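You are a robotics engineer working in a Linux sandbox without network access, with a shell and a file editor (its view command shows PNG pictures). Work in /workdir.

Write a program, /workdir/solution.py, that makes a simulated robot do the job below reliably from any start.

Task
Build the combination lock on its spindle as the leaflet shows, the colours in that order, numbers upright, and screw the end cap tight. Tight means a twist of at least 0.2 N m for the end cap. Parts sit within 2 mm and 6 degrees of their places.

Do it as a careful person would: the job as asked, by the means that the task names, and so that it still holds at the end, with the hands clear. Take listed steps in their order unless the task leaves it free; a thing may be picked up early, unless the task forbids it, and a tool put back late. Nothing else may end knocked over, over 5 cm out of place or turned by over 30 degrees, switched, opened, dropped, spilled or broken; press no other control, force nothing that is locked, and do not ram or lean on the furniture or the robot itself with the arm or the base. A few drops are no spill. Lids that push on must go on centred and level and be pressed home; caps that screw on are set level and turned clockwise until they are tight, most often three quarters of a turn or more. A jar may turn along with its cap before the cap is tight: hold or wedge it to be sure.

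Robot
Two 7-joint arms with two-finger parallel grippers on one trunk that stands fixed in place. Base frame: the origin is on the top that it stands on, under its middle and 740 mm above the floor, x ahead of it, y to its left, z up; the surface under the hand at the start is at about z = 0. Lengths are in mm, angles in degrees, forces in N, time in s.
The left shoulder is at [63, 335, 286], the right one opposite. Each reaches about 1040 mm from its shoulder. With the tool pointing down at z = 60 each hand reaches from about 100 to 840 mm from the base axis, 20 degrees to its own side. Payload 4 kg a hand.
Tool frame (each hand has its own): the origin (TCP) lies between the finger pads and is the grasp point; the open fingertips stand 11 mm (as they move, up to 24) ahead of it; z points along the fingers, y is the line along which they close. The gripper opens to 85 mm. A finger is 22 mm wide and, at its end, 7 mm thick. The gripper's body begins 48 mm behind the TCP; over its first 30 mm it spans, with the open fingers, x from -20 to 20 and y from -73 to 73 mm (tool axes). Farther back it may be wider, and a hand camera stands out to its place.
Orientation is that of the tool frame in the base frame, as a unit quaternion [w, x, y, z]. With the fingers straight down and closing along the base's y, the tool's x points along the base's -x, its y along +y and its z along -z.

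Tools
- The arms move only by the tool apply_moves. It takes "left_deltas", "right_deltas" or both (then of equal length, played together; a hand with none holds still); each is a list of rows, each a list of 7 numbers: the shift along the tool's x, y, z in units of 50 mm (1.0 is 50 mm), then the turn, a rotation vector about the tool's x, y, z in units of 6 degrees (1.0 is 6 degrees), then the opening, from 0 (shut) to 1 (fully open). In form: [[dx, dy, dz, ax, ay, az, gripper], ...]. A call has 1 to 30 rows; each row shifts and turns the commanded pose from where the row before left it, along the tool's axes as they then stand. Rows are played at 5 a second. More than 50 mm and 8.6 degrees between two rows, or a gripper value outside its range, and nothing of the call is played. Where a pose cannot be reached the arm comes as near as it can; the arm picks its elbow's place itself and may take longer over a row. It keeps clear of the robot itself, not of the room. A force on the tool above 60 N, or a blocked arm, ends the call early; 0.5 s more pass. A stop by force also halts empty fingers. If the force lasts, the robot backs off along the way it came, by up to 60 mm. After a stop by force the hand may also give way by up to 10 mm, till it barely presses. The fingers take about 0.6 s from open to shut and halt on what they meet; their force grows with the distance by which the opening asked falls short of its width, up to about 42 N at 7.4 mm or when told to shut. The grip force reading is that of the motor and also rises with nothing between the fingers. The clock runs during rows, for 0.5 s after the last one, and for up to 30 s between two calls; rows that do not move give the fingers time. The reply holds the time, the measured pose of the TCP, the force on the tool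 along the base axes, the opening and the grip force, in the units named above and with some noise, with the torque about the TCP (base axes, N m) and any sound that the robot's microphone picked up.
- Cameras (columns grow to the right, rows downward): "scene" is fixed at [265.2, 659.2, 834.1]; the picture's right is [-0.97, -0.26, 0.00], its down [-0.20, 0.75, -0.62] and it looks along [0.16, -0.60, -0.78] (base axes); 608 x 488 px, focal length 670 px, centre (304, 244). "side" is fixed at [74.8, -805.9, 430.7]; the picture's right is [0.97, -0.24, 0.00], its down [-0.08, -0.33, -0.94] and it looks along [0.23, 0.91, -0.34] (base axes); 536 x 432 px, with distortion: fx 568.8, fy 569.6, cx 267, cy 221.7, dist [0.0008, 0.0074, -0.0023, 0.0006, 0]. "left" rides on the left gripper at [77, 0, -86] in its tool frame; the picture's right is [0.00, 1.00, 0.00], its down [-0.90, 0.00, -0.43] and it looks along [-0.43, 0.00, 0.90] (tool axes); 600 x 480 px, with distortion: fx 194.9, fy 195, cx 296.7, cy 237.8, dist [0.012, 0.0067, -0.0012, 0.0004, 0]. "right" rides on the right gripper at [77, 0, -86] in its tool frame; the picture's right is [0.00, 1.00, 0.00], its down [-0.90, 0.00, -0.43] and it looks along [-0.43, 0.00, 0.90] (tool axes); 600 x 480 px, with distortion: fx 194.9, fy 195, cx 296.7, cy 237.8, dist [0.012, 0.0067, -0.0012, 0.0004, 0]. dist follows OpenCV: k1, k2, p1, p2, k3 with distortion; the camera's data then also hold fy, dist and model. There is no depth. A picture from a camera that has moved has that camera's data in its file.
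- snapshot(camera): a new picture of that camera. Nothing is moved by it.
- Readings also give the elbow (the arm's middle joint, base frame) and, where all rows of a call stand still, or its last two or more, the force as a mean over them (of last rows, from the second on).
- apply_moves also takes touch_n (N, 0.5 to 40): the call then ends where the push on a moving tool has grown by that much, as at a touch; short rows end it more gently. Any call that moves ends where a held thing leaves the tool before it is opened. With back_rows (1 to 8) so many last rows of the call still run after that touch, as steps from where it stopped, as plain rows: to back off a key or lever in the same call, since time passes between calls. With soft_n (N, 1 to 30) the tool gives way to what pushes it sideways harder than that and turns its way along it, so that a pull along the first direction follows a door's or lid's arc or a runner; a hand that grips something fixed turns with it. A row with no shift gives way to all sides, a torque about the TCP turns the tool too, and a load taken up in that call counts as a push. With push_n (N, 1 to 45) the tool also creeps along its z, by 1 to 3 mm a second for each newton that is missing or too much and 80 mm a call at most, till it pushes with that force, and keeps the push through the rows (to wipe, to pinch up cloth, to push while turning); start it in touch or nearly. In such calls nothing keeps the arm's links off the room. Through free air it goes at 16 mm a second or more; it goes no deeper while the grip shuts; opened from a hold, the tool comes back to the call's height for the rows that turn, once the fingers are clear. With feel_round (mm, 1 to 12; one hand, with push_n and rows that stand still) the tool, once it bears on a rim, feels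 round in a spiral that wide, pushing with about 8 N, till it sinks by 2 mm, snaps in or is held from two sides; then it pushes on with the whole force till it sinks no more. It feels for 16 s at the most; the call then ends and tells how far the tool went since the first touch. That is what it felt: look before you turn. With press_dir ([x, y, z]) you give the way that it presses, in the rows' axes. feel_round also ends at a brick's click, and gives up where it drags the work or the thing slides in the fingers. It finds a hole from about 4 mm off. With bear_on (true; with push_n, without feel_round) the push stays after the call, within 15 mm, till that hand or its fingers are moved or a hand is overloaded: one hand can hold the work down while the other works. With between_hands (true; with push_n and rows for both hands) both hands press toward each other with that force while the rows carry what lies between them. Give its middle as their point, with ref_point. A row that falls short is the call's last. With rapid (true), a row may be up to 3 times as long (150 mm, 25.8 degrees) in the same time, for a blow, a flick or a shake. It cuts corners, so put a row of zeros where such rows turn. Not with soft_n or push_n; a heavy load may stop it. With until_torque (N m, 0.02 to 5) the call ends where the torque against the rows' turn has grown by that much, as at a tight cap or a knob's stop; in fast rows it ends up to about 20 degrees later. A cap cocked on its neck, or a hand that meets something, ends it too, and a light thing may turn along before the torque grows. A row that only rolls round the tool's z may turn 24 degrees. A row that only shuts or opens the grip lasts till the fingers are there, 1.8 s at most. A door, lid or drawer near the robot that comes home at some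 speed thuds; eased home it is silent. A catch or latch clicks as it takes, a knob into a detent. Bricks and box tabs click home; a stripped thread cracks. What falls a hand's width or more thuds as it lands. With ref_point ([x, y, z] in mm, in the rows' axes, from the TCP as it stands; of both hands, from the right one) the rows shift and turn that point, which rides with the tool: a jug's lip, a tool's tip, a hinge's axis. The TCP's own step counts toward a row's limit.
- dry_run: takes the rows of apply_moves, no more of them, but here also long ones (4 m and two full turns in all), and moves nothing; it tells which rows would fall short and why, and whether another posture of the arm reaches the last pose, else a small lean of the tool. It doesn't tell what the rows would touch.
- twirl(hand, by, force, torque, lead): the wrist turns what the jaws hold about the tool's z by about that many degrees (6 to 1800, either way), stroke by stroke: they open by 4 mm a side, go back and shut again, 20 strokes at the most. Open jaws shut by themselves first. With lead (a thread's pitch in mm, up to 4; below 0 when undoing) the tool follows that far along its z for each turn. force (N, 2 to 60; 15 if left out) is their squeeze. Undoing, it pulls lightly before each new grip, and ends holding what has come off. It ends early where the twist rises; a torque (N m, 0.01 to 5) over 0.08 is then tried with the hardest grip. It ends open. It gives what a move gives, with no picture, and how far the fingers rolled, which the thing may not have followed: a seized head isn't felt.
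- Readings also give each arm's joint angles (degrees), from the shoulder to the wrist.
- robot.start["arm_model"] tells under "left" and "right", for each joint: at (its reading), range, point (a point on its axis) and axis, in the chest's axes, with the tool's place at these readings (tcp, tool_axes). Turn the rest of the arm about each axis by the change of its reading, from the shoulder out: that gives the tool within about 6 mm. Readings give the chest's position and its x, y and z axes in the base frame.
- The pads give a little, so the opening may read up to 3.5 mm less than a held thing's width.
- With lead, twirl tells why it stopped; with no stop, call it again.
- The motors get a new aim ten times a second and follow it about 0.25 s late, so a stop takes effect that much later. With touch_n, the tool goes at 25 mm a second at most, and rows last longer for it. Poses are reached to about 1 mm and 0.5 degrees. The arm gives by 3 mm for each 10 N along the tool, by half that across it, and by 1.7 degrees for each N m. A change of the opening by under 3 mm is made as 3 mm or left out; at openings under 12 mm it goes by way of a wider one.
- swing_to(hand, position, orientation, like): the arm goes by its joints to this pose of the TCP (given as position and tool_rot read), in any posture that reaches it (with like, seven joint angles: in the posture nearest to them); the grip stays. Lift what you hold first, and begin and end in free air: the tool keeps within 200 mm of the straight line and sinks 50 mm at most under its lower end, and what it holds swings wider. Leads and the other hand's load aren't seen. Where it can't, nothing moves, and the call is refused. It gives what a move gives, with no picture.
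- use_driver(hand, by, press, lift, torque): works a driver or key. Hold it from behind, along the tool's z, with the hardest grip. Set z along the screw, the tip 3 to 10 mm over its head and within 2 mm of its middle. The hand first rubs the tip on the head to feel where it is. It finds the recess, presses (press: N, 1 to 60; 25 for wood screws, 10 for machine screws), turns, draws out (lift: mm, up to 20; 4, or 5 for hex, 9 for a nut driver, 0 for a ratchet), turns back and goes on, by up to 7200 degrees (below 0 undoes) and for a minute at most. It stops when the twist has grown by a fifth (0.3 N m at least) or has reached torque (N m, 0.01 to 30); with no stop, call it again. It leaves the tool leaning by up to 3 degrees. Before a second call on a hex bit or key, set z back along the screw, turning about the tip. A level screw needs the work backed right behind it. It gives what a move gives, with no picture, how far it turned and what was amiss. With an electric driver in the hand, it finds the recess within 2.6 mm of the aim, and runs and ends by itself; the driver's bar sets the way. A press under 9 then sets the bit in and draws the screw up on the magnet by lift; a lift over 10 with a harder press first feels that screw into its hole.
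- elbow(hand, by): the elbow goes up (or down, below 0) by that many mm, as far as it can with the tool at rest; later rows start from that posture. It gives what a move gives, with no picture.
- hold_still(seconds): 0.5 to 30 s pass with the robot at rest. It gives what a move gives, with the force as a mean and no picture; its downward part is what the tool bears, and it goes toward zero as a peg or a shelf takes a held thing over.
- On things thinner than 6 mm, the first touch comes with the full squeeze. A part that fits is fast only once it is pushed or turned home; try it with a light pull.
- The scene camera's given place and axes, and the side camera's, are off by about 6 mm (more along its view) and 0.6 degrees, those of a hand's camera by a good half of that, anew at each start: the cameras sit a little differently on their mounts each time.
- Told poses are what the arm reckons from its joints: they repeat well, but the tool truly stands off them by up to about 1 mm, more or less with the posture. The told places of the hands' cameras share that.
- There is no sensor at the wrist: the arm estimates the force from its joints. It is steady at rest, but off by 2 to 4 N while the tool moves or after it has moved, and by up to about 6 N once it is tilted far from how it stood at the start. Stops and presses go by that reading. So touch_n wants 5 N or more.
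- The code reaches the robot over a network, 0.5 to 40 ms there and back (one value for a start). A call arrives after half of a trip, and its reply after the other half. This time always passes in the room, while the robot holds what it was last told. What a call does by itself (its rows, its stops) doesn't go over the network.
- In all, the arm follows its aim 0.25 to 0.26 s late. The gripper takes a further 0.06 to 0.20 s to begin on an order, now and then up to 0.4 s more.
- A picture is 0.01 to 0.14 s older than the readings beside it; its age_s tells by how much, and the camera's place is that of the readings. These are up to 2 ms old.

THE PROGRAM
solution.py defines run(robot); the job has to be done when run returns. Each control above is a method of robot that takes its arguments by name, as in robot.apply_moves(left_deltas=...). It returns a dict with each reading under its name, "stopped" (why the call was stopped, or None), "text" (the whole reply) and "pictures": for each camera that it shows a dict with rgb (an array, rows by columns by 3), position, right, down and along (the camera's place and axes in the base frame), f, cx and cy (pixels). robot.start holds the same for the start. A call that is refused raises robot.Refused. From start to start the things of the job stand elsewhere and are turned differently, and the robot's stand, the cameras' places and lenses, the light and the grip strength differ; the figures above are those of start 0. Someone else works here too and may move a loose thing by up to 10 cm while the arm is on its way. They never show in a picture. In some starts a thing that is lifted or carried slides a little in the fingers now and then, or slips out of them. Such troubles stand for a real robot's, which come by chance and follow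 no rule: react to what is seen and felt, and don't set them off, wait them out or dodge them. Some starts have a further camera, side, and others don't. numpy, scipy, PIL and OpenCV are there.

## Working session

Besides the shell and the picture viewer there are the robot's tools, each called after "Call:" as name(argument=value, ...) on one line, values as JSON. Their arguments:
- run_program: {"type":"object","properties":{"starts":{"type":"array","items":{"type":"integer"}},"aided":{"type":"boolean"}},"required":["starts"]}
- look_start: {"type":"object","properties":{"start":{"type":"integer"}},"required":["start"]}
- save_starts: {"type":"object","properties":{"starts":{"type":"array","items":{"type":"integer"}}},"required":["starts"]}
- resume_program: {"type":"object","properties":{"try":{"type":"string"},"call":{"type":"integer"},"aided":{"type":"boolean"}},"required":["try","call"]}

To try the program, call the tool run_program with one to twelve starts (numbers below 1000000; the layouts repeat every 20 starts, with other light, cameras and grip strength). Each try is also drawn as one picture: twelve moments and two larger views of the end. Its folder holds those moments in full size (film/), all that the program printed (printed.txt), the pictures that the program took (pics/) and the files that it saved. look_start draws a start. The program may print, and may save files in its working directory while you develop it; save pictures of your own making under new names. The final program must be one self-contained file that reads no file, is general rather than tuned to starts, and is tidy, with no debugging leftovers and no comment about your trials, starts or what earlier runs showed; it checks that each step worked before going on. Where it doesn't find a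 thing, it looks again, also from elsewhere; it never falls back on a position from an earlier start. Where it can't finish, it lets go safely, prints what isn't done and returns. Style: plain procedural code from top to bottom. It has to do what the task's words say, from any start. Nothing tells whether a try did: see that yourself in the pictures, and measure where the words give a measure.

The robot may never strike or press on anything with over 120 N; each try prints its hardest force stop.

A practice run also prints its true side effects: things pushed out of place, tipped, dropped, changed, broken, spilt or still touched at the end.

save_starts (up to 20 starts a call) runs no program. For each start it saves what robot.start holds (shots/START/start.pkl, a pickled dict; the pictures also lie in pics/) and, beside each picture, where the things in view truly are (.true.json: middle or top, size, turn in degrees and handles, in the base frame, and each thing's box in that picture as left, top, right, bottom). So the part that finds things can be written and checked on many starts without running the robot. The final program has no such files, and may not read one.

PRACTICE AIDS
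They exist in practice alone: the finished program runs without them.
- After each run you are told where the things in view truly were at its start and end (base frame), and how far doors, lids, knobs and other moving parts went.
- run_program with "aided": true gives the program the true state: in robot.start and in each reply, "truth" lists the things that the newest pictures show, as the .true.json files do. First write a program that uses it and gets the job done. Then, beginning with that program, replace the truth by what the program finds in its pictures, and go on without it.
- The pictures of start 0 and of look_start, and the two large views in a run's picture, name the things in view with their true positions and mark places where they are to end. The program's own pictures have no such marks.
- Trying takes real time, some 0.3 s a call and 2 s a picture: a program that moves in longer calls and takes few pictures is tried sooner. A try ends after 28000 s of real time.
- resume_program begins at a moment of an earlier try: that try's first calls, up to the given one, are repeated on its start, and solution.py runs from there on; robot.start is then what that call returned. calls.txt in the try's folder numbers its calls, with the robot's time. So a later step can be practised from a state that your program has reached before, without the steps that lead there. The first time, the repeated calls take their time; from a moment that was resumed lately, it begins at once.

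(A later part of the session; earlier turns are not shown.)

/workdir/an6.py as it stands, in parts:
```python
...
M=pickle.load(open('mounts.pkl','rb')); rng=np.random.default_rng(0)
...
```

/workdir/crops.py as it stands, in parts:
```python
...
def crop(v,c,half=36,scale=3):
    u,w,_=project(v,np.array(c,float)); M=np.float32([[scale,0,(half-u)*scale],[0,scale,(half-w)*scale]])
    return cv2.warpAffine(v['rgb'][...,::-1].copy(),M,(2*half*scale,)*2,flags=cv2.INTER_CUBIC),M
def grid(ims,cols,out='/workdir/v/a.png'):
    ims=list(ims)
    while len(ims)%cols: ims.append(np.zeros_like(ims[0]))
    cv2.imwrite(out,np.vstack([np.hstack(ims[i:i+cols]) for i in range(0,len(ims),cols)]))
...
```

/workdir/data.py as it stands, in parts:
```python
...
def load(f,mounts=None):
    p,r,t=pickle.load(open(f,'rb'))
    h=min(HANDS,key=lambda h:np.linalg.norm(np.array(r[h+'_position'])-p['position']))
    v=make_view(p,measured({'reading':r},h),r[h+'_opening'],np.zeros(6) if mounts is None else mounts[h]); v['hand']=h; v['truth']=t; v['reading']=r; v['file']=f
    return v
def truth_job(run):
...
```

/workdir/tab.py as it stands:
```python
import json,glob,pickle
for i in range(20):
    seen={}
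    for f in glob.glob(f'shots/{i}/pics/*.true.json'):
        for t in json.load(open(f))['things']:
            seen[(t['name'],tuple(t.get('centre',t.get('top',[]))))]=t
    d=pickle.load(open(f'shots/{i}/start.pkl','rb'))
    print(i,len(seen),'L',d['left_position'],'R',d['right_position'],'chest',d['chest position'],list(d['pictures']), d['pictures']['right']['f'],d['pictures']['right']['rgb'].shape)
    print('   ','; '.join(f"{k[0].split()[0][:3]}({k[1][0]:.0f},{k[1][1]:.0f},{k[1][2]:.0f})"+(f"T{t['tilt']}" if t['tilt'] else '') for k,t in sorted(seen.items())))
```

```bash
cd /workdir && cat src/p3_vision.py src/p4_find.py
```

```text
# ---------------------------------------------------------------- pictures

def project(view, points):
    """Pixels of points in the base frame, and their depth along the view."""
    x, y, depth = np.moveaxis((points - view["position"]) @ view["frame"], -1, 0)
    x, y = x / np.maximum(depth, 1.0), y / np.maximum(depth, 1.0)
    k1, k2, p1, p2, k3 = view["dist"]
    r2 = np.minimum(x * x + y * y, 9.0)
    bulge = 1 + r2 * (k1 + r2 * (k2 + r2 * k3))
    column = view["f"] * (x * bulge + 2 * p1 * x * y + p2 * (r2 + 2 * x * x)) + view["cx"]
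    row = view["fy"] * (y * bulge + 2 * p2 * x * y + p1 * (r2 + 2 * y * y)) + view["cy"]
    return column, row, depth


def sample(view, layer, points):
    """What one of the view's layers shows at these points."""
    column, row, _ = project(view, points)
    flat = [np.float32(a).reshape(len(a), -1) for a in (column, row)]
    values = cv2.remap(view[layer], *flat, cv2.INTER_LINEAR, borderMode=cv2.BORDER_REPLICATE)
    return values.reshape(column.shape + view[layer].shape[2:])


def in_sight(view, points):
    """Which points lie in the picture and are not hidden by the camera's own gripper."""
    column, row, depth = project(view, points)
    rows, columns = view["rgb"].shape[:2]
    inside = (depth > 20) & (column > 2) & (column < columns - 3) & (row > 2) & (row < rows - 3)
    position, axes = view["tool"]
    eye = (view["position"] - position) @ axes
    way = (points - view["position"]) @ axes
    gap, tip = view["opening"] / 2, fingertip(view["opening"])
    for face in (11.0, 0.0, -11.0):
        share = (face - eye[0]) / np.minimum(way[..., 0], -1e-3)
        across, along = np.abs(eye[1] + share * way[..., 1]), eye[2] + share * way[..., 2]
        finger = (along < tip + 2) & (across > gap - 1.5) & (across < gap + 11 + 1.1 * (tip - along))
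        inside &= (share > 1) | ~(finger | (along < -38))
    return inside


def make_view(picture, tool, opening, mount):
    """A picture with its camera's place corrected by the measured mount, and its colour layers."""
    frame = np.column_stack([unit(np.array(picture[key], float)) for key in ("right", "down", "along")])
    view = {key: picture[key] for key in ("rgb", "f", "cx", "cy")}
    view.update(fy=picture.get("fy", picture["f"]), dist=picture.get("dist", np.zeros(5)), opening=opening)
    axes = tool[1]
    told = np.array(picture["position"], float)
    view["tool"] = (told - axes @ CAMERA_IN_TOOL, axes)
    view["position"] = told + axes @ mount[:3]
    view["frame"] = rotation(axes @ mount[3:]) @ frame
    view["shades"] = shades(np.float32(picture["rgb"]))
    view["tones"] = np.float32(picture["rgb"] @ np.array([[0.33, 1.0, 0.5], [0.34, -1.0, 0.5], [0.33, 0.0, -1.0]]))
    return view


def shades(rgb):
    """Lightness, redness and yellowness on a log scale, so that gains only shift them."""
    red, green, blue = np.moveaxis(np.log(rgb + 12.0), -1, 0)
    return np.float32(np.stack([(red + green + blue) / 3, red - green, (red + green) / 2 - blue], axis=-1))


# ---------------------------------------------------------------- fitting outlines to edges

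def nearest_edges(view, points, normals, reach, stress):
    """Offset in pixels along each normal to the best edge within reach, and that edge's contrast."""
    pixel = np.linalg.norm(points - view["position"], axis=-1) / view["f"]
    offsets = np.arange(-reach - 1.5, reach + 1.6, 0.5)
    profile = sample(view, "tones", points[..., None, :] + (pixel[..., None] * normals)[..., None, :] * offsets[:, None])
    light = profile[..., 0].mean(axis=-1, keepdims=True) + 15.0
    contrast = np.linalg.norm((profile[..., 3:, :] - profile[..., :-3, :]) * np.float32(stress), axis=-1) / light
    offsets = (offsets[3:] + offsets[:-3]) / 2
    before, middle, after = contrast[..., :-2], contrast[..., 1:-1], contrast[..., 2:]
    merit = np.sqrt(middle) * np.exp(-0.7 * (offsets[1:-1] / reach) ** 2) * (middle >= np.maximum(before, after))
    best = np.argmax(merit, axis=-1)[..., None]
    before, middle, after, merit = (np.take_along_axis(a, best, -1)[..., 0] for a in (before, middle, after, merit))
    fraction = np.clip(0.5 * (after - before) / (2 * middle - before - after + 1e-6), -0.5, 0.5)
    return offsets[1:-1][best[..., 0]] + 0.5 * fraction, middle * (merit > 0), pixel


def align(outline, centres, frames, views, reaches, spread, stress=(1.0, 1.0, 1.0), masked=True):
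    """Move each of several poses of a model until its outline lies on edges in all the views.

    `outline(centres, frames, eye)` gives points, tangents and which of them show. `spread` is how
    far each pose may stray, in mm and degrees along the base axes. Returns the poses and, for each,
    the share of its outline that edges bear out."""
    centres, frames = np.array(centres, float), np.array(frames, float)
    stiffness = np.diag(1.0 / (np.array(spread) * ([1.0] * 3 + [np.pi / 180] * 3)) ** 2)
    strayed = np.zeros((len(centres), 6))
    for reach in reaches:
        system = np.tile(stiffness, (len(centres), 1, 1))
        pull = -strayed @ stiffness
        support, count = np.zeros(len(centres)), np.zeros(len(centres))
        for view in views:
            points, tangents, shown = outline(centres, frames, view["position"])
            if masked:
                shown = shown & in_sight(view, points)
            normals = unit(np.cross(tangents, points - view["position"]))
            gap, contrast, pixel = nearest_edges(view, points, normals, reach, stress)
            sure = shown * contrast ** 2 / (contrast ** 2 + 0.07 ** 2)
            weight = sure / (1 + (gap / (0.35 * reach)) ** 2) ** 2
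            slope = np.concatenate([normals, np.cross(points - centres[:, None], normals)], -1) / pixel[..., None]
            system += np.einsum("kn,kni,knj->kij", weight, slope, slope)
            pull += np.einsum("kn,kni->ki", weight * gap, slope)
            support += np.sum(sure * np.exp(-(gap / 0.8) ** 2), axis=1)
            count += np.sum(shown, axis=1)
        step = np.linalg.solve(system, pull[..., None])[..., 0]
        strayed += step
        centres += step[:, :3]
        frames = Rotation.from_rotvec(step[:, 3:]).as_matrix() @ frames
    return centres, frames, support / (count + 10.0)


def line_outline(segments, spacing):
    """Outline of a rigid model that is made of straight edges."""
    points, tangents = [], []
    for start, end in np.array(segments, float):
        count = int(np.ceil(np.linalg.norm(end - start) / spacing))
        points += [start + (end - start) * (i + 0.5) / count for i in range(count)]
        tangents += [unit(end - start)] * count

    def outline(centres, frames, eye):
        turned = np.transpose(frames, (0, 2, 1))
        return centres[:, None] + points @ turned, tangents @ turned, np.ones((len(centres), len(points)), bool)

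    return outline


def tube_outline(outer, bore, low, high, count=28):
    """Outline of a tube that reaches from `low` to `high` along the z axis of its frame."""
    angles = (np.arange(count) + 0.5) * 2 * np.pi / count
    cos, sin = np.cos(angles)[:, None], np.sin(angles)[:, None]
    length = high - low
    levels = np.linspace(-0.5, 0.5, int(length / 2.5) + 2)[1:-1, None] * length

    def outline(centres, frames, eye):
        axis = frames[:, None, :, 2]
        middle = centres[:, None] + axis * (low + high) / 2
        rise = np.sum((eye - middle) * axis, axis=-1, keepdims=True)
        axis, rise = axis * np.where(rise < 0, -1, 1), np.abs(rise)
        toward = eye - middle - rise * axis
        reach = np.linalg.norm(toward, axis=-1, keepdims=True)
        toward = unit(toward)
        aside = np.cross(axis, toward)
        radial, round_way = cos * toward + sin * aside, cos * aside - sin * toward
        pixel = np.hypot(rise, reach) / 195
        slant = length / (rise + length / 2)
        everywhere = np.ones(radial.shape[:2] + (1,), bool)
        curves = [(middle + axis * length / 2 + outer * radial, round_way, everywhere),
                  (middle - axis * length / 2 + outer * radial, round_way, (reach * cos - outer) * slant > 1.5 * pixel)]
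        if bore:
            through = np.linalg.norm(bore * radial + (reach * toward - bore * radial) * slant, axis=-1, keepdims=True)
            curves += [(middle + axis * length / 2 + bore * radial, round_way, everywhere & (rise > 0.25 * reach)),
                       (middle - axis * length / 2 + bore * radial, round_way, through < bore - 1.5 * pixel)]
        graze = np.minimum(outer / (reach + 1e-6), 1.0)
        for side in (-1, 1):
            points = middle + outer * (graze * toward + side * np.sqrt(1 - graze ** 2) * aside) + levels * axis
            curves.append((points, axis + 0 * points, (reach * slant > 3 * pixel) & (graze < 0.9) & (levels == levels)))
        points, tangents, shown = (np.concatenate(parts, axis=1) for parts in zip(*curves))
        return points, tangents, shown[..., 0]

    return outline


def measure_mount(views):
    """How far a hand's camera sits off its told place, from where it sees the open finger pads.

    Returns the shift and the turn in the tool's axes, and how well the pads were matched."""
    edges = PAD_EDGES + [0, views[0]["opening"] / 2, 0]
    outline = line_outline(np.vstack([edges, edges * [1, -1, 1]]) - CAMERA_IN_TOOL, 1.0)
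    frame = np.mean([view["tool"][1].T @ view["frame"] for view in views], axis=0)
    blend = dict(views[0], position=CAMERA_IN_TOOL, frame=frame, tones=np.mean([view["tones"] for view in views], axis=0))
    starts = CAMERA_IN_TOOL + np.array(list(itertools.product(np.arange(-8, 9, 2), repeat=3)))
    centres, frames, scores = align(outline, starts, [np.eye(3)] * len(starts), [blend], (3, 2, 1.5, 1.5, 1.5),
                                    (8, 8, 8, 0.15, 0.15, 0.3), masked=False)
    best = np.argmax(scores)
    turn = -Rotation.from_matrix(frames[best]).as_rotvec(degrees=True)
    return np.append(CAMERA_IN_TOOL - centres[best], turn), scores[best]


# ---------------------------------------------------------------- finding things

def stress_for(kind):
    """Weights of lightness, redness and yellowness in edges; brass glints too much to trust its lightness."""
    return (0.5, 1.0, 1.3) if kind == "hub" else (1.0, 1.0, 1.0)


def gaps_below(job, kind, centres, frames):
    """Height of a part's lowest point over the table or the board, for each of several poses."""
    outer, _, height = SHAPES[kind]
    rim = np.array([level_way(angle) * (outer - 0.5) + UP * level * height
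                    for angle in range(0, 360, 10) for level in (-0.5, 0.0, 0.5)])
    points = centres[:, None] + rim @ np.transpose(frames, (0, 2, 1))
    return np.min(points[..., 2] - ground(job, points, -2.0), axis=1)


def tilt_of(axis):
    return np.degrees(np.arccos(np.minimum(np.abs(axis[..., 2]), 1.0)))


def fit_part(job, views, kind, near, thorough=True):
    """The resting pose near a place in which a part of this kind best explains the edges in the views."""
    outline, stress = tube_outline(*OUTLINES[kind]), stress_for(kind)
    offsets = [np.zeros(3)] + [5.0 * level_way(heading) for heading in range(0, 360, 60 if thorough else 120)]
    tilts = ((25, 60), (50, 45), (90, 45)) if thorough else ((35, 90), (90, 90))
    ways = [np.cos(np.radians(tilt)) * UP + np.sin(np.radians(tilt)) * level_way(heading)
            for tilt, step in tilts for heading in range(0, 360, step)]
    fits = []
    for axes, spread in (([UP], (5, 5, 0.6, 0.3, 0.3, 0.3)), (ways, (5, 5, 2.5, 20, 20, 20))):
        frames = np.array([upright_frame(axis) for axis in axes for _ in offsets])
        centres = np.array([near + offset for _ in axes for offset in offsets])
        centres[:, 2] -= gaps_below(job, kind, centres, frames)
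        if kind == "spacer" and len(axes) == 1:
            centres, frames = np.vstack([centres, centres + UP * SPACER_STAND]), np.vstack([frames, frames])
        centres, frames, scores = align(outline, centres, frames, views, (4, 3, 2), spread, stress)
        best = np.argsort(-scores)[:10]
        centres, frames, scores = align(outline, centres[best], frames[best], views, (2, 1.5, 1.5, 1.5), spread, stress)
        if len(axes) > 1:
            tilt = tilt_of(frames[:, :, 2])
            least = np.degrees(np.arcsin(BOARD_TOP / 2 / SHAPES[kind][0])) - 2
            unpropped = ((np.abs(on_board(job, centres) + 4) > SHAPES[kind][0]) | (tilt < least)) & (tilt < 78)
            floating = np.maximum(np.abs(gaps_below(job, kind, centres, frames)) - 2.0, 0)
            scores = scores - 0.02 - 0.15 * unpropped - 0.03 * floating - 0.2 * (tilt < 9)
        fits += zip(scores, centres, frames[:, :, 2])
    score, centre, axis = max(fits, key=lambda fit: fit[0])
    return {"kind": kind, "centre": centre, "axis": axis if tilt_of(axis) > 9 else UP, "score": score}


def plan_grid(low, high, z, cell=2.0):
    x, y = np.meshgrid(np.arange(low[0], high[0], cell), np.arange(low[1], high[1], cell), indexing="ij")
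    return np.stack([x, y, np.full_like(x, z)], axis=-1)


def steepness(view, points):
    """How well a view shows these points from above: 0 where hidden or seen at a graze."""
    way = unit(view["position"] - points)
    return in_sight(view, points) * np.clip(way[..., 2] - 0.5, 0, 1)


def find_board(views):
    """The wooden board as a rectangle: its middle, axes and half sizes."""
    grid = plan_grid((0, -600), (680, 600), BOARD_TOP)
    votes, weights = 0.0, 1e-6
    for view in views:
        warmth = view["shades"][..., 1:] @ np.float32([0.5, 0.87])
        view["wooden"] = np.float32(np.abs(cv2.blur(warmth, (3, 3)) - np.percentile(warmth, 40) - 0.34) < 0.17)
        weight = steepness(view, grid)
        votes, weights = votes + weight * sample(view, "wooden", grid), weights + weight
    wood = cv2.morphologyEx(np.uint8(votes / weights > 0.5), cv2.MORPH_OPEN, np.ones((3, 3)))
    contours = cv2.findContours(wood, cv2.RETR_EXTERNAL, cv2.CHAIN_APPROX_NONE)[0]
    if not contours or max(map(cv2.contourArea, contours)) < 20000:
        return None
    columns, rows = max(contours, key=cv2.contourArea)[:, 0].T
    edge = grid[rows, columns, :2]
    fits = []
    for angle in np.arange(-30, 30, 0.25):
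        axes = rotation(UP * angle)[:2, :2]
        local, sides, count = edge @ axes, [], 0
        for values, sign in itertools.product(local.T, (-1, 1)):
            outermost = np.sort(sign * values[sign * values > np.max(sign * values) - 45])
            crowd = np.searchsorted(outermost, outermost + 3.0) - np.arange(len(outermost))
            first = np.argmax(crowd)
            sides.append(sign * (outermost[first:first + crowd[first]].mean() + 1.0))
            count += crowd[first]
        fits.append((count - abs(angle), np.reshape(sides, (2, 2)), axes))
    _, sides, axes = max(fits, key=lambda fit: fit[0])
    return {"middle": axes @ sides.mean(axis=1), "axes": axes, "half": np.diff(sides)[:, 0] / 2}


def wood_shade(job, view):
    """The board's colour in this view, which the parts' colours are judged against."""
    board = job["board"]
    points = plan_grid(-board["half"] + 8, board["half"] - 8, BOARD_TOP, 8.0).reshape(-1, 3)
    points[:, :2] = board["middle"] + points[:, :2] @ board["axes"].T
    points = points[steepness(view, points) > 0]
    return np.median(sample(view, "shades", points), axis=0) if len(points) > 40 else None


def oddness(views, grid):
    """How much each cell of the grid differs from the table or board round it, and how well it is seen."""
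    total, weights = 0.0, 1e-6
    for view in views:
        shade = sample(view, "shades", grid) - view["wood"]
        coded = np.uint8(np.clip(shade * [60, 100, 100] + 128, 0, 255))
        difference = (np.float32(coded) - cv2.medianBlur(coded, 33)) / [60 * 0.5, 100 * 0.25, 100 * 0.25]
        weight = steepness(view, grid)
        total, weights = total + weight * np.minimum(np.linalg.norm(difference, axis=-1), 1.0), weights + weight
    return total / weights, weights


def peaks(values, grid, radius, least):
    highest = cv2.dilate(values, cv2.getStructuringElement(cv2.MORPH_ELLIPSE, (2 * radius + 1,) * 2))
    found = (values == highest) & (values > least)
    return grid[found][np.argsort(-values[found])]
```

```bash
cd /workdir && cat t_collect.py data.py crops.py build.py; cat an9.py
```

```text
import pickle
np.set_printoptions(precision=1,suppress=True,linewidth=200)
def kind_of(n): return next(k for k,w in [('hub','hub'),('spacer','spacer'),('ring','number'),('collar','collar'),('cap','cap')] if w in n)
def log(*a):
    print(*a,file=open('log.txt','a'))
    if 'False' in str(a): print(*a)
def run(robot):
    job=begin(robot)
    def snap(h,name):
        r=robot.snapshot(camera=h)
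        if name=='sv_left0': print(list(r))
        pickle.dump((dict(r['pictures'][h]),{k:v for k,v in job['reading'].items() if k not in('pictures','arm_model','truth')},r.get('truth')),open(name+'.pkl','wb'))
        return r['truth']
    def say(h,t):
        r=job['reading']; log('  ',t,h,np.array(r[h+'_position']),np.array(r[h+'_joint angles']).round(),np.array(posture(job['arm'][h],*measured(job,h))).round(),(r['stopped'] or '')[:75],r['time_s'])
    for h in HANDS: park(job,h); say(h,'park')
    for h in ('right','left'):
        park(job,other(h))
        for i,(x,y,lean) in enumerate([(350,40,25),(260,-90,25),(320,-230,25)]):
            ax=tool_axes(-90*SIDE[h],lean); cam=np.array([x,y*SIDE[h],300.])
            ok=go(job,h,cam-ax@CAMERA_IN_TOOL,ax); say(h,f'survey {ok}'); tr=snap(h,f'sv_{h}{i}')
    things={}
    import glob
    for f in sorted(glob.glob('sv_*.pkl')):
        for t in pickle.load(open(f,'rb'))[2]: things[(t['name'],tuple(t['centre']))]=t
    things=list(things.values())
    sp=sorted([t['centre'] for t in things if 'spacer' in t['name'] and t['centre'][2]>17],key=lambda c:c[1])[0]
    S=np.array([sp[0]-110,sp[1]-36.3,138.5]); job['tip']=S
    job['board']={'middle':S[:2]+[55,0],'axes':np.eye(2),'half':np.array([131,312.])}
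    job['parts']=[{'kind':kind_of(t['name']),'name':t['name'],'centre':np.array(t['centre'],float),'axis':UP} for t in things]
    for h in ('left','right'):
        park(job,other(h))
        for i,(dx,dy,z,lean) in enumerate([(130,-95,190,45)]):
            ax=tool_axes(0,lean); cam=np.array([S[0]+dx,S[1]+dy,z+60.])
            if leeway(job,h,cam-ax@CAMERA_IN_TOOL,ax)<3: print('skip leaflet',h,leeway(job,h,cam-ax@CAMERA_IN_TOOL,ax)); continue
            ok=go(job,h,cam-ax@CAMERA_IN_TOOL,ax); say(h,f'leaflet {ok}'); snap(h,f'lf_{h}{i}')
        for i,(dx,dy) in enumerate([(-30,0),(-45,25),(-45,-25)]):
            ax=tool_axes(20*SIDE[h],33); p=S+[0,0,30]+level_way(20*SIDE[h])*dx+ax[:,1]*dy
            ok=go(job,h,p,ax); say(h,f'tip {ok}'); snap(h,f'tp_{h}{i}')
    parts=sorted(job['parts'],key=lambda p:p['centre'][1])
    pts=hand_points(85)
    for n,part in enumerate(parts):
        c=part['centre']; h=max(HANDS,key=lambda hh: (hh==h)*4+max(min(12,leeway(job,hh,c-ax@[10,0,55],ax))-max(0,10-clearance(job,c-ax@[10,0,55],ax,pts)) for ax in [tool_axes(hd,l) for hd in range(-180,180,20) for l in (25,)]))
        park(job,other(h))
        first=None
        for i in range(2):
            now=posture(job['arm'][h],*measured(job,h))[5]; opts=[]
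            for hd in range(-180,180,20):
                for lean in (5,20,33,50):
                    for side in (-25,25):
                        ax=tool_axes(hd,lean); p=c-ax@[10,side,55]
                        lift=max(0,10-clearance(job,p,ax,pts)); p=p+UP*lift
                        way=unit(p+ax@CAMERA_IN_TOOL-c)
                        lw=leeway(job,h,p,ax); s=min(12,lw)+3*min(0,lw)-lift/3-abs(posture(job['arm'][h],p,ax)[5]-now)/20+(-abs(lean-33)/5 if first is None else min(30,angle_between(way,first))/2)
                        opts.append((s,hd,lean,lift,p,ax,way))
            opts.sort(key=lambda o:-o[0])
            for s,hd,lean,lift,p,ax,way in opts[:3]:
                ok=go(job,h,p,ax); say(h,f'{part["name"]} {c} hd {hd} {lean} lift {lift:.0f} s {s:.0f} {ok}')
                if ok: break
            first=way; snap(h,f'cl_{n:02}_{i}')
    park(job,h)
import glob,pickle,numpy as np,os
import lib
from lib import *
np.set_printoptions(precision=2,suppress=True,linewidth=200)
def kind_of(n): return next(k for k,w in [('hub','hub'),('spacer','spacer'),('ring','number'),('collar','collar'),('cap','cap')] if w in n)
def name_of(n): return n.split()[0] if 'number' in n else kind_of(n)
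RUNS=sorted(r for r in glob.glob('/workdir/runs/0*') if os.path.exists(r+'/sv_left0.pkl'))
def load(f,mounts=None):
    p,r,t=pickle.load(open(f,'rb'))
    h=min(HANDS,key=lambda h:np.linalg.norm(np.array(r[h+'_position'])-p['position']))
    v=make_view(p,measured({'reading':r},h),r[h+'_opening'],np.zeros(6) if mounts is None else mounts[h]); v['hand']=h; v['truth']=t; v['reading']=r; v['file']=f
    return v
def truth_job(run):
    things={}
    for f in sorted(glob.glob(run+'/sv_*.pkl')):
        for t in pickle.load(open(f,'rb'))[2]: things[(t['name'],tuple(t['centre']))]=t
    things=sorted(things.values(),key=lambda t:t['centre'][1])
    sp=sorted([t['centre'] for t in things if 'spacer' in t['name'] and t['centre'][2]>17],key=lambda c:c[1])[0]
    S=np.array([sp[0]-110,sp[1]-36.3,138.5])
    return {'tip':S,'board':{'middle':S[:2]+[55,0],'axes':np.eye(2),'half':np.array([131,312.])},'things':things}
from data import *
def crop(v,c,half=36,scale=3):
    u,w,_=project(v,np.array(c,float)); M=np.float32([[scale,0,(half-u)*scale],[0,scale,(half-w)*scale]])
    return cv2.warpAffine(v['rgb'][...,::-1].copy(),M,(2*half*scale,)*2,flags=cv2.INTER_CUBIC),M
def grid(ims,cols,out='/workdir/v/a.png'):
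    ims=list(ims)
    while len(ims)%cols: ims.append(np.zeros_like(ims[0]))
    cv2.imwrite(out,np.vstack([np.hstack(ims[i:i+cols]) for i in range(0,len(ims),cols)]))
if __name__=='__main__':
    ims=[]
    for run in RUNS:
        for n,t in enumerate(truth_job(run)['things']):
            k=kind_of(t['name'])
            if (20<t['tilt']<170 and k!='ring') or (k in('cap','collar') and len(ims)<8):
                for i in (0,1):
                    im,_=crop(load(f'{run}/cl_{n:02}_{i}.pkl'),t['centre']); cv2.putText(im,f"{run[-7:]} {k} {t['tilt']}",(2,12),0,.45,(0,255,255)); ims.append(im)
    grid(ims[:40],8)
import sys,glob
# build.py [extra files...] -> solution.py (all src/p*.py) ; lib.py always gets src/p*.py
src=''.join(open(f).read() for f in sorted(glob.glob('/workdir/src/p*.py')))
open('/workdir/lib.py','w').write(src)
if len(sys.argv)>1:
    extra=''.join('\n\n'+open(f).read() for f in sys.argv[1:] if f!='final')
    open('/workdir/solution.py','w').write(src.rstrip('\n')+'\n'+extra)
from an6 import *
ims=[]
for run in RUNS:
    if 'start5' in run: continue
    tj=truth_job(run); vs=[load(f,M[run]) for f in sorted(glob.glob(f'{run}/sv_*.pkl'))]
    b=find_board(vs); job={'board':b}; print(run[-7:],b['middle']-tj['board']['middle'],b['half'],b['axes'][0,1].round(3))
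    for v in vs: v['wood']=wood_shade(job,v)
    g=plan_grid((50,-520),(560,460),15); o,w=oddness(vs,g)
    im=cv2.cvtColor(np.uint8(o*255),cv2.COLOR_GRAY2BGR); im[w<.05]=(80,0,0)
    for p in peaks(cv2.GaussianBlur(o,(0,0),4),g,8,.2): cv2.circle(im,(int((p[1]+520)/2),int((p[0]-50)/2)),1,(0,0,255),-1)
    for t in tj['things']: cv2.circle(im,(int((t['centre'][1]+520)/2),int((t['centre'][0]-50)/2)),13,(0,255,0),1)
    ims.append(im)
grid(ims,3)
```

```bash
cd /workdir && cat an6.py an5.py; python3 an9.py; python3 tab.py | head -60
```

```text
from crops import *
import sys,time
M=pickle.load(open('mounts.pkl','rb')); rng=np.random.default_rng(0)
def overlay(v,p,half=36,scale=3):
    im,A=crop(v,p['centre'],half,scale)
    pts,_,sh=tube_outline(*OUTLINES[p["kind"]])(p['centre'][None],upright_frame(p['axis'])[None],v['position'])
    u,w,_=project(v,pts[sh])
    for a,b in zip(u,w): cv2.circle(im,(int(round(a*scale+A[0,2])),int(round(b*scale+A[1,2]))),0,(0,255,0),-1)
    return im
if __name__=='__main__':
  res={}; ims=[]; t0=time.time()
  for run in RUNS:
    if 'start5' in run: continue
    job=truth_job(run)
    for n,t in enumerate(job['things']):
        k=kind_of(t['name'])
        if sys.argv[1:] and k not in sys.argv[1:]: continue
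        vs=[load(f'{run}/cl_{n:02}_{i}.pkl',M[run]) for i in (0,1)]; c=np.array(t['centre'],float)
        if not all(in_sight(v,c) and np.linalg.norm(v['position']-c)<230 for v in vs): continue
        if not any(x['centre']==t['centre'] for x in vs[1]['truth']): continue
        p=fit_part(job,vs,k,np.r_[c[:2]+rng.normal(0,2,2),15])
        tilt=angle_between(p['axis'],UP); tilt=min(tilt,180-tilt); tt=min(t['tilt'],180-t['tilt'])
        e=np.r_[p['centre']-c,tilt-tt,p['score'],gaps_below(job,k,p["centre"][None],upright_frame(p["axis"])[None])[0]]; res.setdefault(k,[]).append(e)
        if np.abs(e[:3]).max()>2.8 or abs(e[3])>4 or tt>8:
            print(run[-7:],n,k,tt,vs[0]['hand'],e); ims+=[overlay(v,p) for v in vs]
  for k,e in res.items(): e=np.array(e); print(k,len(e),'mean',e.mean(0),'sd',e.std(0),'minscore',e[:,4].min().round(2))
  print(time.time()-t0)
  if ims: grid(ims[:32],8)
from crops import *
M={}
for run in RUNS:
    M[run]={h:measure_mount([load(f) for f in sorted(glob.glob(f'{run}/sv_{h}*.pkl'))]) for h in HANDS}
    print(run[-7:],M[run]); M[run]={h:m[0] for h,m in M[run].items()}
pickle.dump(M,open('mounts.pkl','wb'))
_start2 [0.84 1.2 ] [128.71 308.83] 0.0
_start8 [2.1  0.89] [129.41 311.59] -0.004
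_start1 [-0.36  2.29] [129.11 307.96] 0.0
start11 [0.92 0.74] [128.77 308.41] 0.0
start17 [0.82 1.87] [128.75 308.49] 0.0
start18 [-0.36  2.  ] [129.19 310.65] 0.0
_start7 [-0.11 -1.35] [129.5  311.29] 0.0
_start8 [2.5  1.09] [129.38 312.08] -0.004
_start9 [ 0.   -0.94] [129.17 309.73] 0.0
0 16 L [499.4, 379.3, 339.3] R [372.1, -54.1, 322.6] chest [-0.1, -0.1, 285.9] ['scene', 'right', 'left', 'side'] 194.9 (480, 600, 3)
    blu(308,-197,15); cod(251,265,15); cod(308,293,15); cod(333,-7,15); cod(334,84,15); cod(346,276,15); end(420,-176,19); gre(196,32,11)T18; ora(229,-122,15); red(201,151,12)T21; res(446,-57,15); spa(395,55,19); spa(395,123,19); spa(395,191,19); spa(395,259,19); yel(313,-286,15)T2
1 16 L [478.1, 502.6, 273.0] R [376.3, 16.0, 332.1] chest [-0.1, 0.1, 285.7] ['scene', 'right', 'left', 'side'] 194.9 (480, 600, 3)
    blu(278,-234,15); cod(177,131,15); cod(179,77,15); cod(221,356,6)T180; cod(278,93,15); cod(290,300,15); end(397,-128,19); gre(263,-135,15); ora(191,-126,15); red(351,-241,15); res(370,-44,15); spa(345,55,19); spa(345,123,19); spa(345,191,19); spa(345,259,19); yel(157,-270,14)T35
2 16 L [384.5, 252.1, 344.8] R [444.7, -119.2, 315.1] chest [-0.0, -0.1, 285.9] ['scene', 'right', 'left', 'side'] 194.9 (480, 600, 3)
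    blu(278,-380,15)T1; cod(204,-63,12)T43; cod(218,189,15); cod(310,61,15); cod(359,217,15); cod(484,160,11)T90; end(467,12,19); gre(226,-169,15); ora(198,-287,11)T18; red(260,52,15); res(426,-292,15); spa(395,-45,19); spa(395,23,19); spa(395,91,19); spa(395,159,19); yel(340,-341,15)
3 16 L [442.7, 314.6, 348.6] R [457.0, -47.8, 267.4] chest [-0.1, -0.0, 285.8] ['scene', 'right', 'left', 'side'] 194.9 (480, 600, 3)
    blu(175,0,15); cod(169,87,15); cod(174,186,15); cod(231,251,15); cod(240,176,15); cod(285,-22,15); end(326,-231,19); gre(149,-293,11)T20; ora(205,-218,15); red(380,-277,15); res(377,-51,15); spa(345,5,19); spa(345,73,19); spa(345,141,19); spa(345,209,19); yel(310,-306,15)
4 16 L [426.3, 171.0, 288.4] R [427.7, -169.5, 332.2] chest [-0.1, 0.1, 285.9] ['scene', 'right', 'left', 'side'] 194.9 (480, 600, 3)
    blu(248,45,15); cod(145,18,6); cod(172,-264,15); cod(173,195,15); cod(322,218,15); cod(417,198,15); end(394,-167,19); gre(223,-221,15); ora(358,-351,15); red(152,-118,12)T21; res(404,-278,15); spa(345,-44,19); spa(345,24,19); spa(345,92,19); spa(345,160,19); yel(251,-346,15)
5 16 L [425.5, 338.8, 340.0] R [375.5, 17.2, 330.6] chest [-0.1, -0.1, 285.9] ['scene', 'right', 'left', 'side'] 194.9 (480, 600, 3)
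    blu(280,-178,15); cod(153,-7,11)T48; cod(197,211,15); cod(279,260,15); cod(352,269,15); cod(395,216,15); end(414,-175,19); gre(356,-271,15); ora(170,79,15)T1; red(265,-269,15); res(290,73,15); spa(345,5,19); spa(345,73,19); spa(345,141,19); spa(345,209,19); yel(178,-198,15)
6 16 L [404.2, 219.2, 359.4] R [436.5, -144.8, 322.5] chest [-0.1, 0.0, 285.8] ['scene', 'right', 'left', 'side'] 194.9 (480, 600, 3)
    blu(223,-95,15); cod(197,44,6); cod(226,-152,15); cod(300,-66,15); cod(304,205,6)T180; cod(385,169,15); end(455,-11,19); gre(198,-379,11)T18; ora(228,-306,15); red(202,-226,12)T22; res(345,-347,15); spa(395,-94,19); spa(395,-26,19); spa(395,42,19); spa(395,110,19); yel(294,-255,15)
7 16 L [410.1, 208.0, 357.2] R [434.9, -148.9, 320.2] chest [-0.0, 0.0, 285.8] ['scene', 'right', 'left', 'side'] 194.9 (480, 600, 3)
    blu(233,-348,15); cod(199,106,11)T90; cod(239,39,15); cod(350,101,15); cod(387,194,6); cod(437,97,15); end(453,-242,19); gre(379,-405,15); ora(225,-408,15); red(232,-271,15); res(368,-152,15); spa(395,-94,19); spa(395,-26,19); spa(395,42,19); spa(395,110,19); yel(212,-121,15)T1
8 16 L [459.4, 22.3, 361.2] R [353.3, -294.4, 368.4] chest [0.1, 0.0, 285.7] ['scene', 'right', 'left', 'side'] 194.9 (480, 600, 3)
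    blu(332,-375,15); cod(90,-205,6); cod(152,-54,11)T40; cod(153,75,11)T41; cod(208,-47,15); cod(281,-105,15); end(427,-145,16)T28; gre(188,-349,15); ora(248,-324,15); red(226,-266,15); res(337,-226,15); spa(345,-95,19); spa(345,-27,19); spa(345,41,19); spa(345,109,19); yel(150,-159,12)T20
9 16 L [403.5, 480.0, 295.4] R [368.6, 74.3, 352.6] chest [-0.1, -0.1, 285.9] ['scene', 'right', 'left', 'side'] 194.9 (480, 600, 3)
    blu(169,-5,15)T1; cod(181,100,15); cod(186,286,15); cod(282,285,15); cod(343,308,15); cod(393,309,15); end(429,218,15)T25; gre(336,-242,15); ora(273,-213,15); red(207,-166,15); res(423,4,13)T31; spa(345,56,19); spa(345,124,19); spa(345,192,19); spa(345,260,19); yel(158,-241,15)T33
10 16 L [507.4, 513.8, 267.9] R [376.1, 3.9, 359.6] chest [-0.1, -0.0, 285.8] ['scene', 'right', 'left', 'side'] 194.9 (480, 600, 3)
    blu(152,-200,12)T23; cod(173,249,15); cod(182,160,15); cod(187,-34,15); cod(225,249,15); cod(268,32,15); end(349,-61,19); gre(298,-321,15); ora(277,-144,15); red(205,-146,15); res(373,-254,15); spa(345,5,19); spa(345,73,19); spa(345,141,19); spa(345,209,19); yel(236,-273,15)
11 16 L [513.5, 377.1, 286.3] R [451.5, -87.5, 275.8] chest [0.0, 0.0, 285.8] ['scene', 'right', 'left', 'side'] 194.9 (480, 600, 3)
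    blu(199,-231,11)T19; cod(197,54,10)T90; cod(217,-40,15); cod(268,118,15); cod(337,198,15); cod(362,275,15)T1; end(423,-127,19); gre(376,-278,15); ora(255,-217,15); red(202,119,12)T23; res(454,139,15); spa(395,6,19); spa(395,74,19); spa(395,142,19); spa(395,210,19); yel(292,-326,15)
12 16 L [432.9, 401.7, 347.3] R [375.6, -24.2, 313.9] chest [-0.1, 0.0, 285.9] ['scene', 'right', 'left', 'side'] 194.9 (480, 600, 3)
    blu(410,-207,15); cod(121,120,6); cod(217,180,15); cod(231,-10,15); cod(243,271,15); cod(274,322,15); end(342,-127,19); gre(312,185,15); ora(201,-141,12)T22; red(230,55,15); res(455,110,15); spa(395,55,19); spa(395,123,19); spa(395,191,19); spa(395,259,19); yel(299,-236,15)
13 16 L [417.5, 193.5, 353.6] R [358.2, -115.5, 361.9] chest [-0.0, 0.1, 285.8] ['scene', 'right', 'left', 'side'] 194.9 (480, 600, 3)
    blu(363,-316,15); cod(221,246,6); cod(304,-23,15); cod(319,241,6); cod(331,-174,15); cod(428,222,15); end(372,-255,19); gre(311,-237,15); ora(216,-232,15)T1; red(200,-117,12)T20; res(447,-294,15); spa(395,-44,19); spa(395,24,19); spa(395,92,19); spa(395,160,19); yel(234,-375,15)
14 16 L [429.0, 166.1, 272.4] R [431.6, -158.6, 342.1] chest [-0.1, 0.1, 285.9] ['scene', 'right', 'left', 'side'] 194.9 (480, 600, 3)
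    blu(391,-366,15); cod(195,-107,6); cod(195,159,6); cod(217,83,15); cod(236,28,15); cod(320,197,6); end(423,-224,19); gre(283,-390,15); ora(367,-430,15); red(225,-175,15); res(465,-112,14)T1; spa(395,-94,19); spa(395,-26,19); spa(395,42,19); spa(395,110,19); yel(198,-263,11)T19
15 16 L [429.7, 162.8, 360.8] R [434.3, -150.9, 343.2] chest [0.1, 0.0, 285.9] ['scene', 'right', 'left', 'side'] 194.9 (480, 600, 3)
    blu(269,-260,15); cod(221,-272,15); cod(222,74,15); cod(231,198,15); cod(308,212,15); cod(309,39,15); end(438,-230,19); gre(333,-284,15); ora(201,-213,12)T21; red(205,-72,13)T26; res(426,-72,15); spa(395,5,19); spa(395,73,19); spa(395,141,19); spa(395,209,19); yel(402,-310,15)
16 16 L [439.6, 135.2, 314.4] R [408.2, -212.1, 358.8] chest [0.1, 0.1, 285.9] ['scene', 'right', 'left', 'side'] 194.9 (480, 600, 3)
    blu(327,-317,15); cod(211,66,15)T3; cod(217,142,15); cod(239,-199,15); cod(302,-37,15); cod(450,98,15); end(342,-119,19); gre(202,-121,12)T22; ora(205,-380,13)T26; red(255,-245,15); res(445,-165,15); spa(395,-94,19); spa(395,-26,19); spa(395,42,19); spa(395,110,19); yel(372,-401,15)
17 16 L [428.2, 167.4, 368.8] R [437.4, -142.9, 336.9] chest [-0.1, 0.0, 285.9] ['scene', 'right', 'left', 'side'] 194.9 (480, 600, 3)
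    blu(212,-264,15)T1; cod(196,-182,6); cod(213,162,15)T2; cod(246,71,15); cod(314,192,6); cod(477,134,11)T47; end(452,-243,19); gre(196,-20,11)T17; ora(378,-393,15); red(301,-379,15); res(337,73,15); spa(395,-94,19); spa(395,-26,19); spa(395,42,19); spa(395,110,19); yel(207,-375,14)T32
18 16 L [444.2, 628.8, 281.7] R [370.3, 66.2, 341.3] chest [0.2, -0.0, 285.7] ['scene', 'right', 'left', 'side'] 194.9 (480, 600, 3)
    blu(169,-42,15); cod(146,340,6); cod(222,166,15); cod(242,344,15); cod(259,214,15); cod(404,324,15); end(344,-89,19); gre(243,-180,15); ora(332,-193,15); red(173,45,15); res(424,254,13)T27; spa(345,106,19); spa(345,174,19); spa(345,242,19); spa(345,310,19); yel(156,-163,13)T28
19 16 L [433.3, 451.8, 319.1] R [376.4, -17.9, 331.7] chest [0.1, -0.1, 285.8] ['scene', 'right', 'left', 'side'] 194.9 (480, 600, 3)
    blu(298,-154,15); cod(176,240,6)T180; cod(212,202,15)T1; cod(236,155,15); cod(327,147,15); cod(415,261,15); end(412,-214,19); gre(225,-314,15); ora(237,-193,15); red(336,-279,15); res(426,-73,15); spa(395,5,19); spa(395,73,19); spa(395,141,19); spa(395,209,19); yel(400,-286,15)
```

View /workdir/start0/pics/000_scene.png

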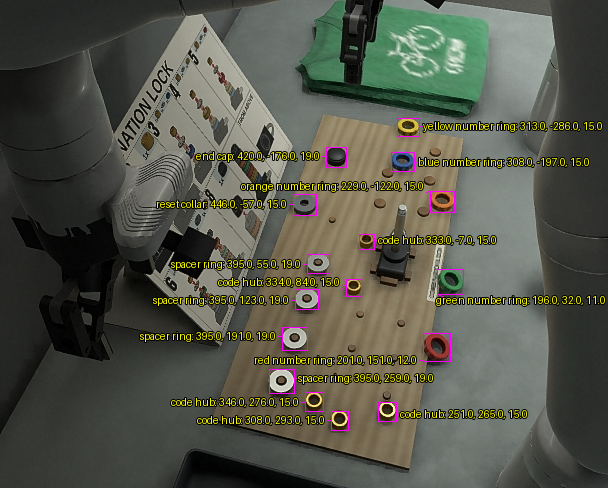

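```bash
cd /workdir && cat > an10.py <<'E'
from an6 import *
ims=[]
for run in RUNS[2:5]:
    tj=truth_job(run)
    for f in sorted(glob.glob(f'{run}/sv_*.pkl')):
        v=load(f,M[run]); ims.append(crop(v,tj['tip']*[1,1,.5],60,2)[0])
    for f in sorted(glob.glob(f'{run}/tp_*.pkl')):
        v=load(f,M[run]); ims.append(crop(v,tj['tip']-[0,0,25],60,2)[0])
grid(ims,6)
E
python3 an10.py; python3 -c "
from an6 import *
run=RUNS[2]
grid([load(f)['rgb'][...,::-1] for f in sorted(glob.glob(f'{run}/sv_*.pkl'))],3,'v/b.png')"
```

```text
(no output)
```

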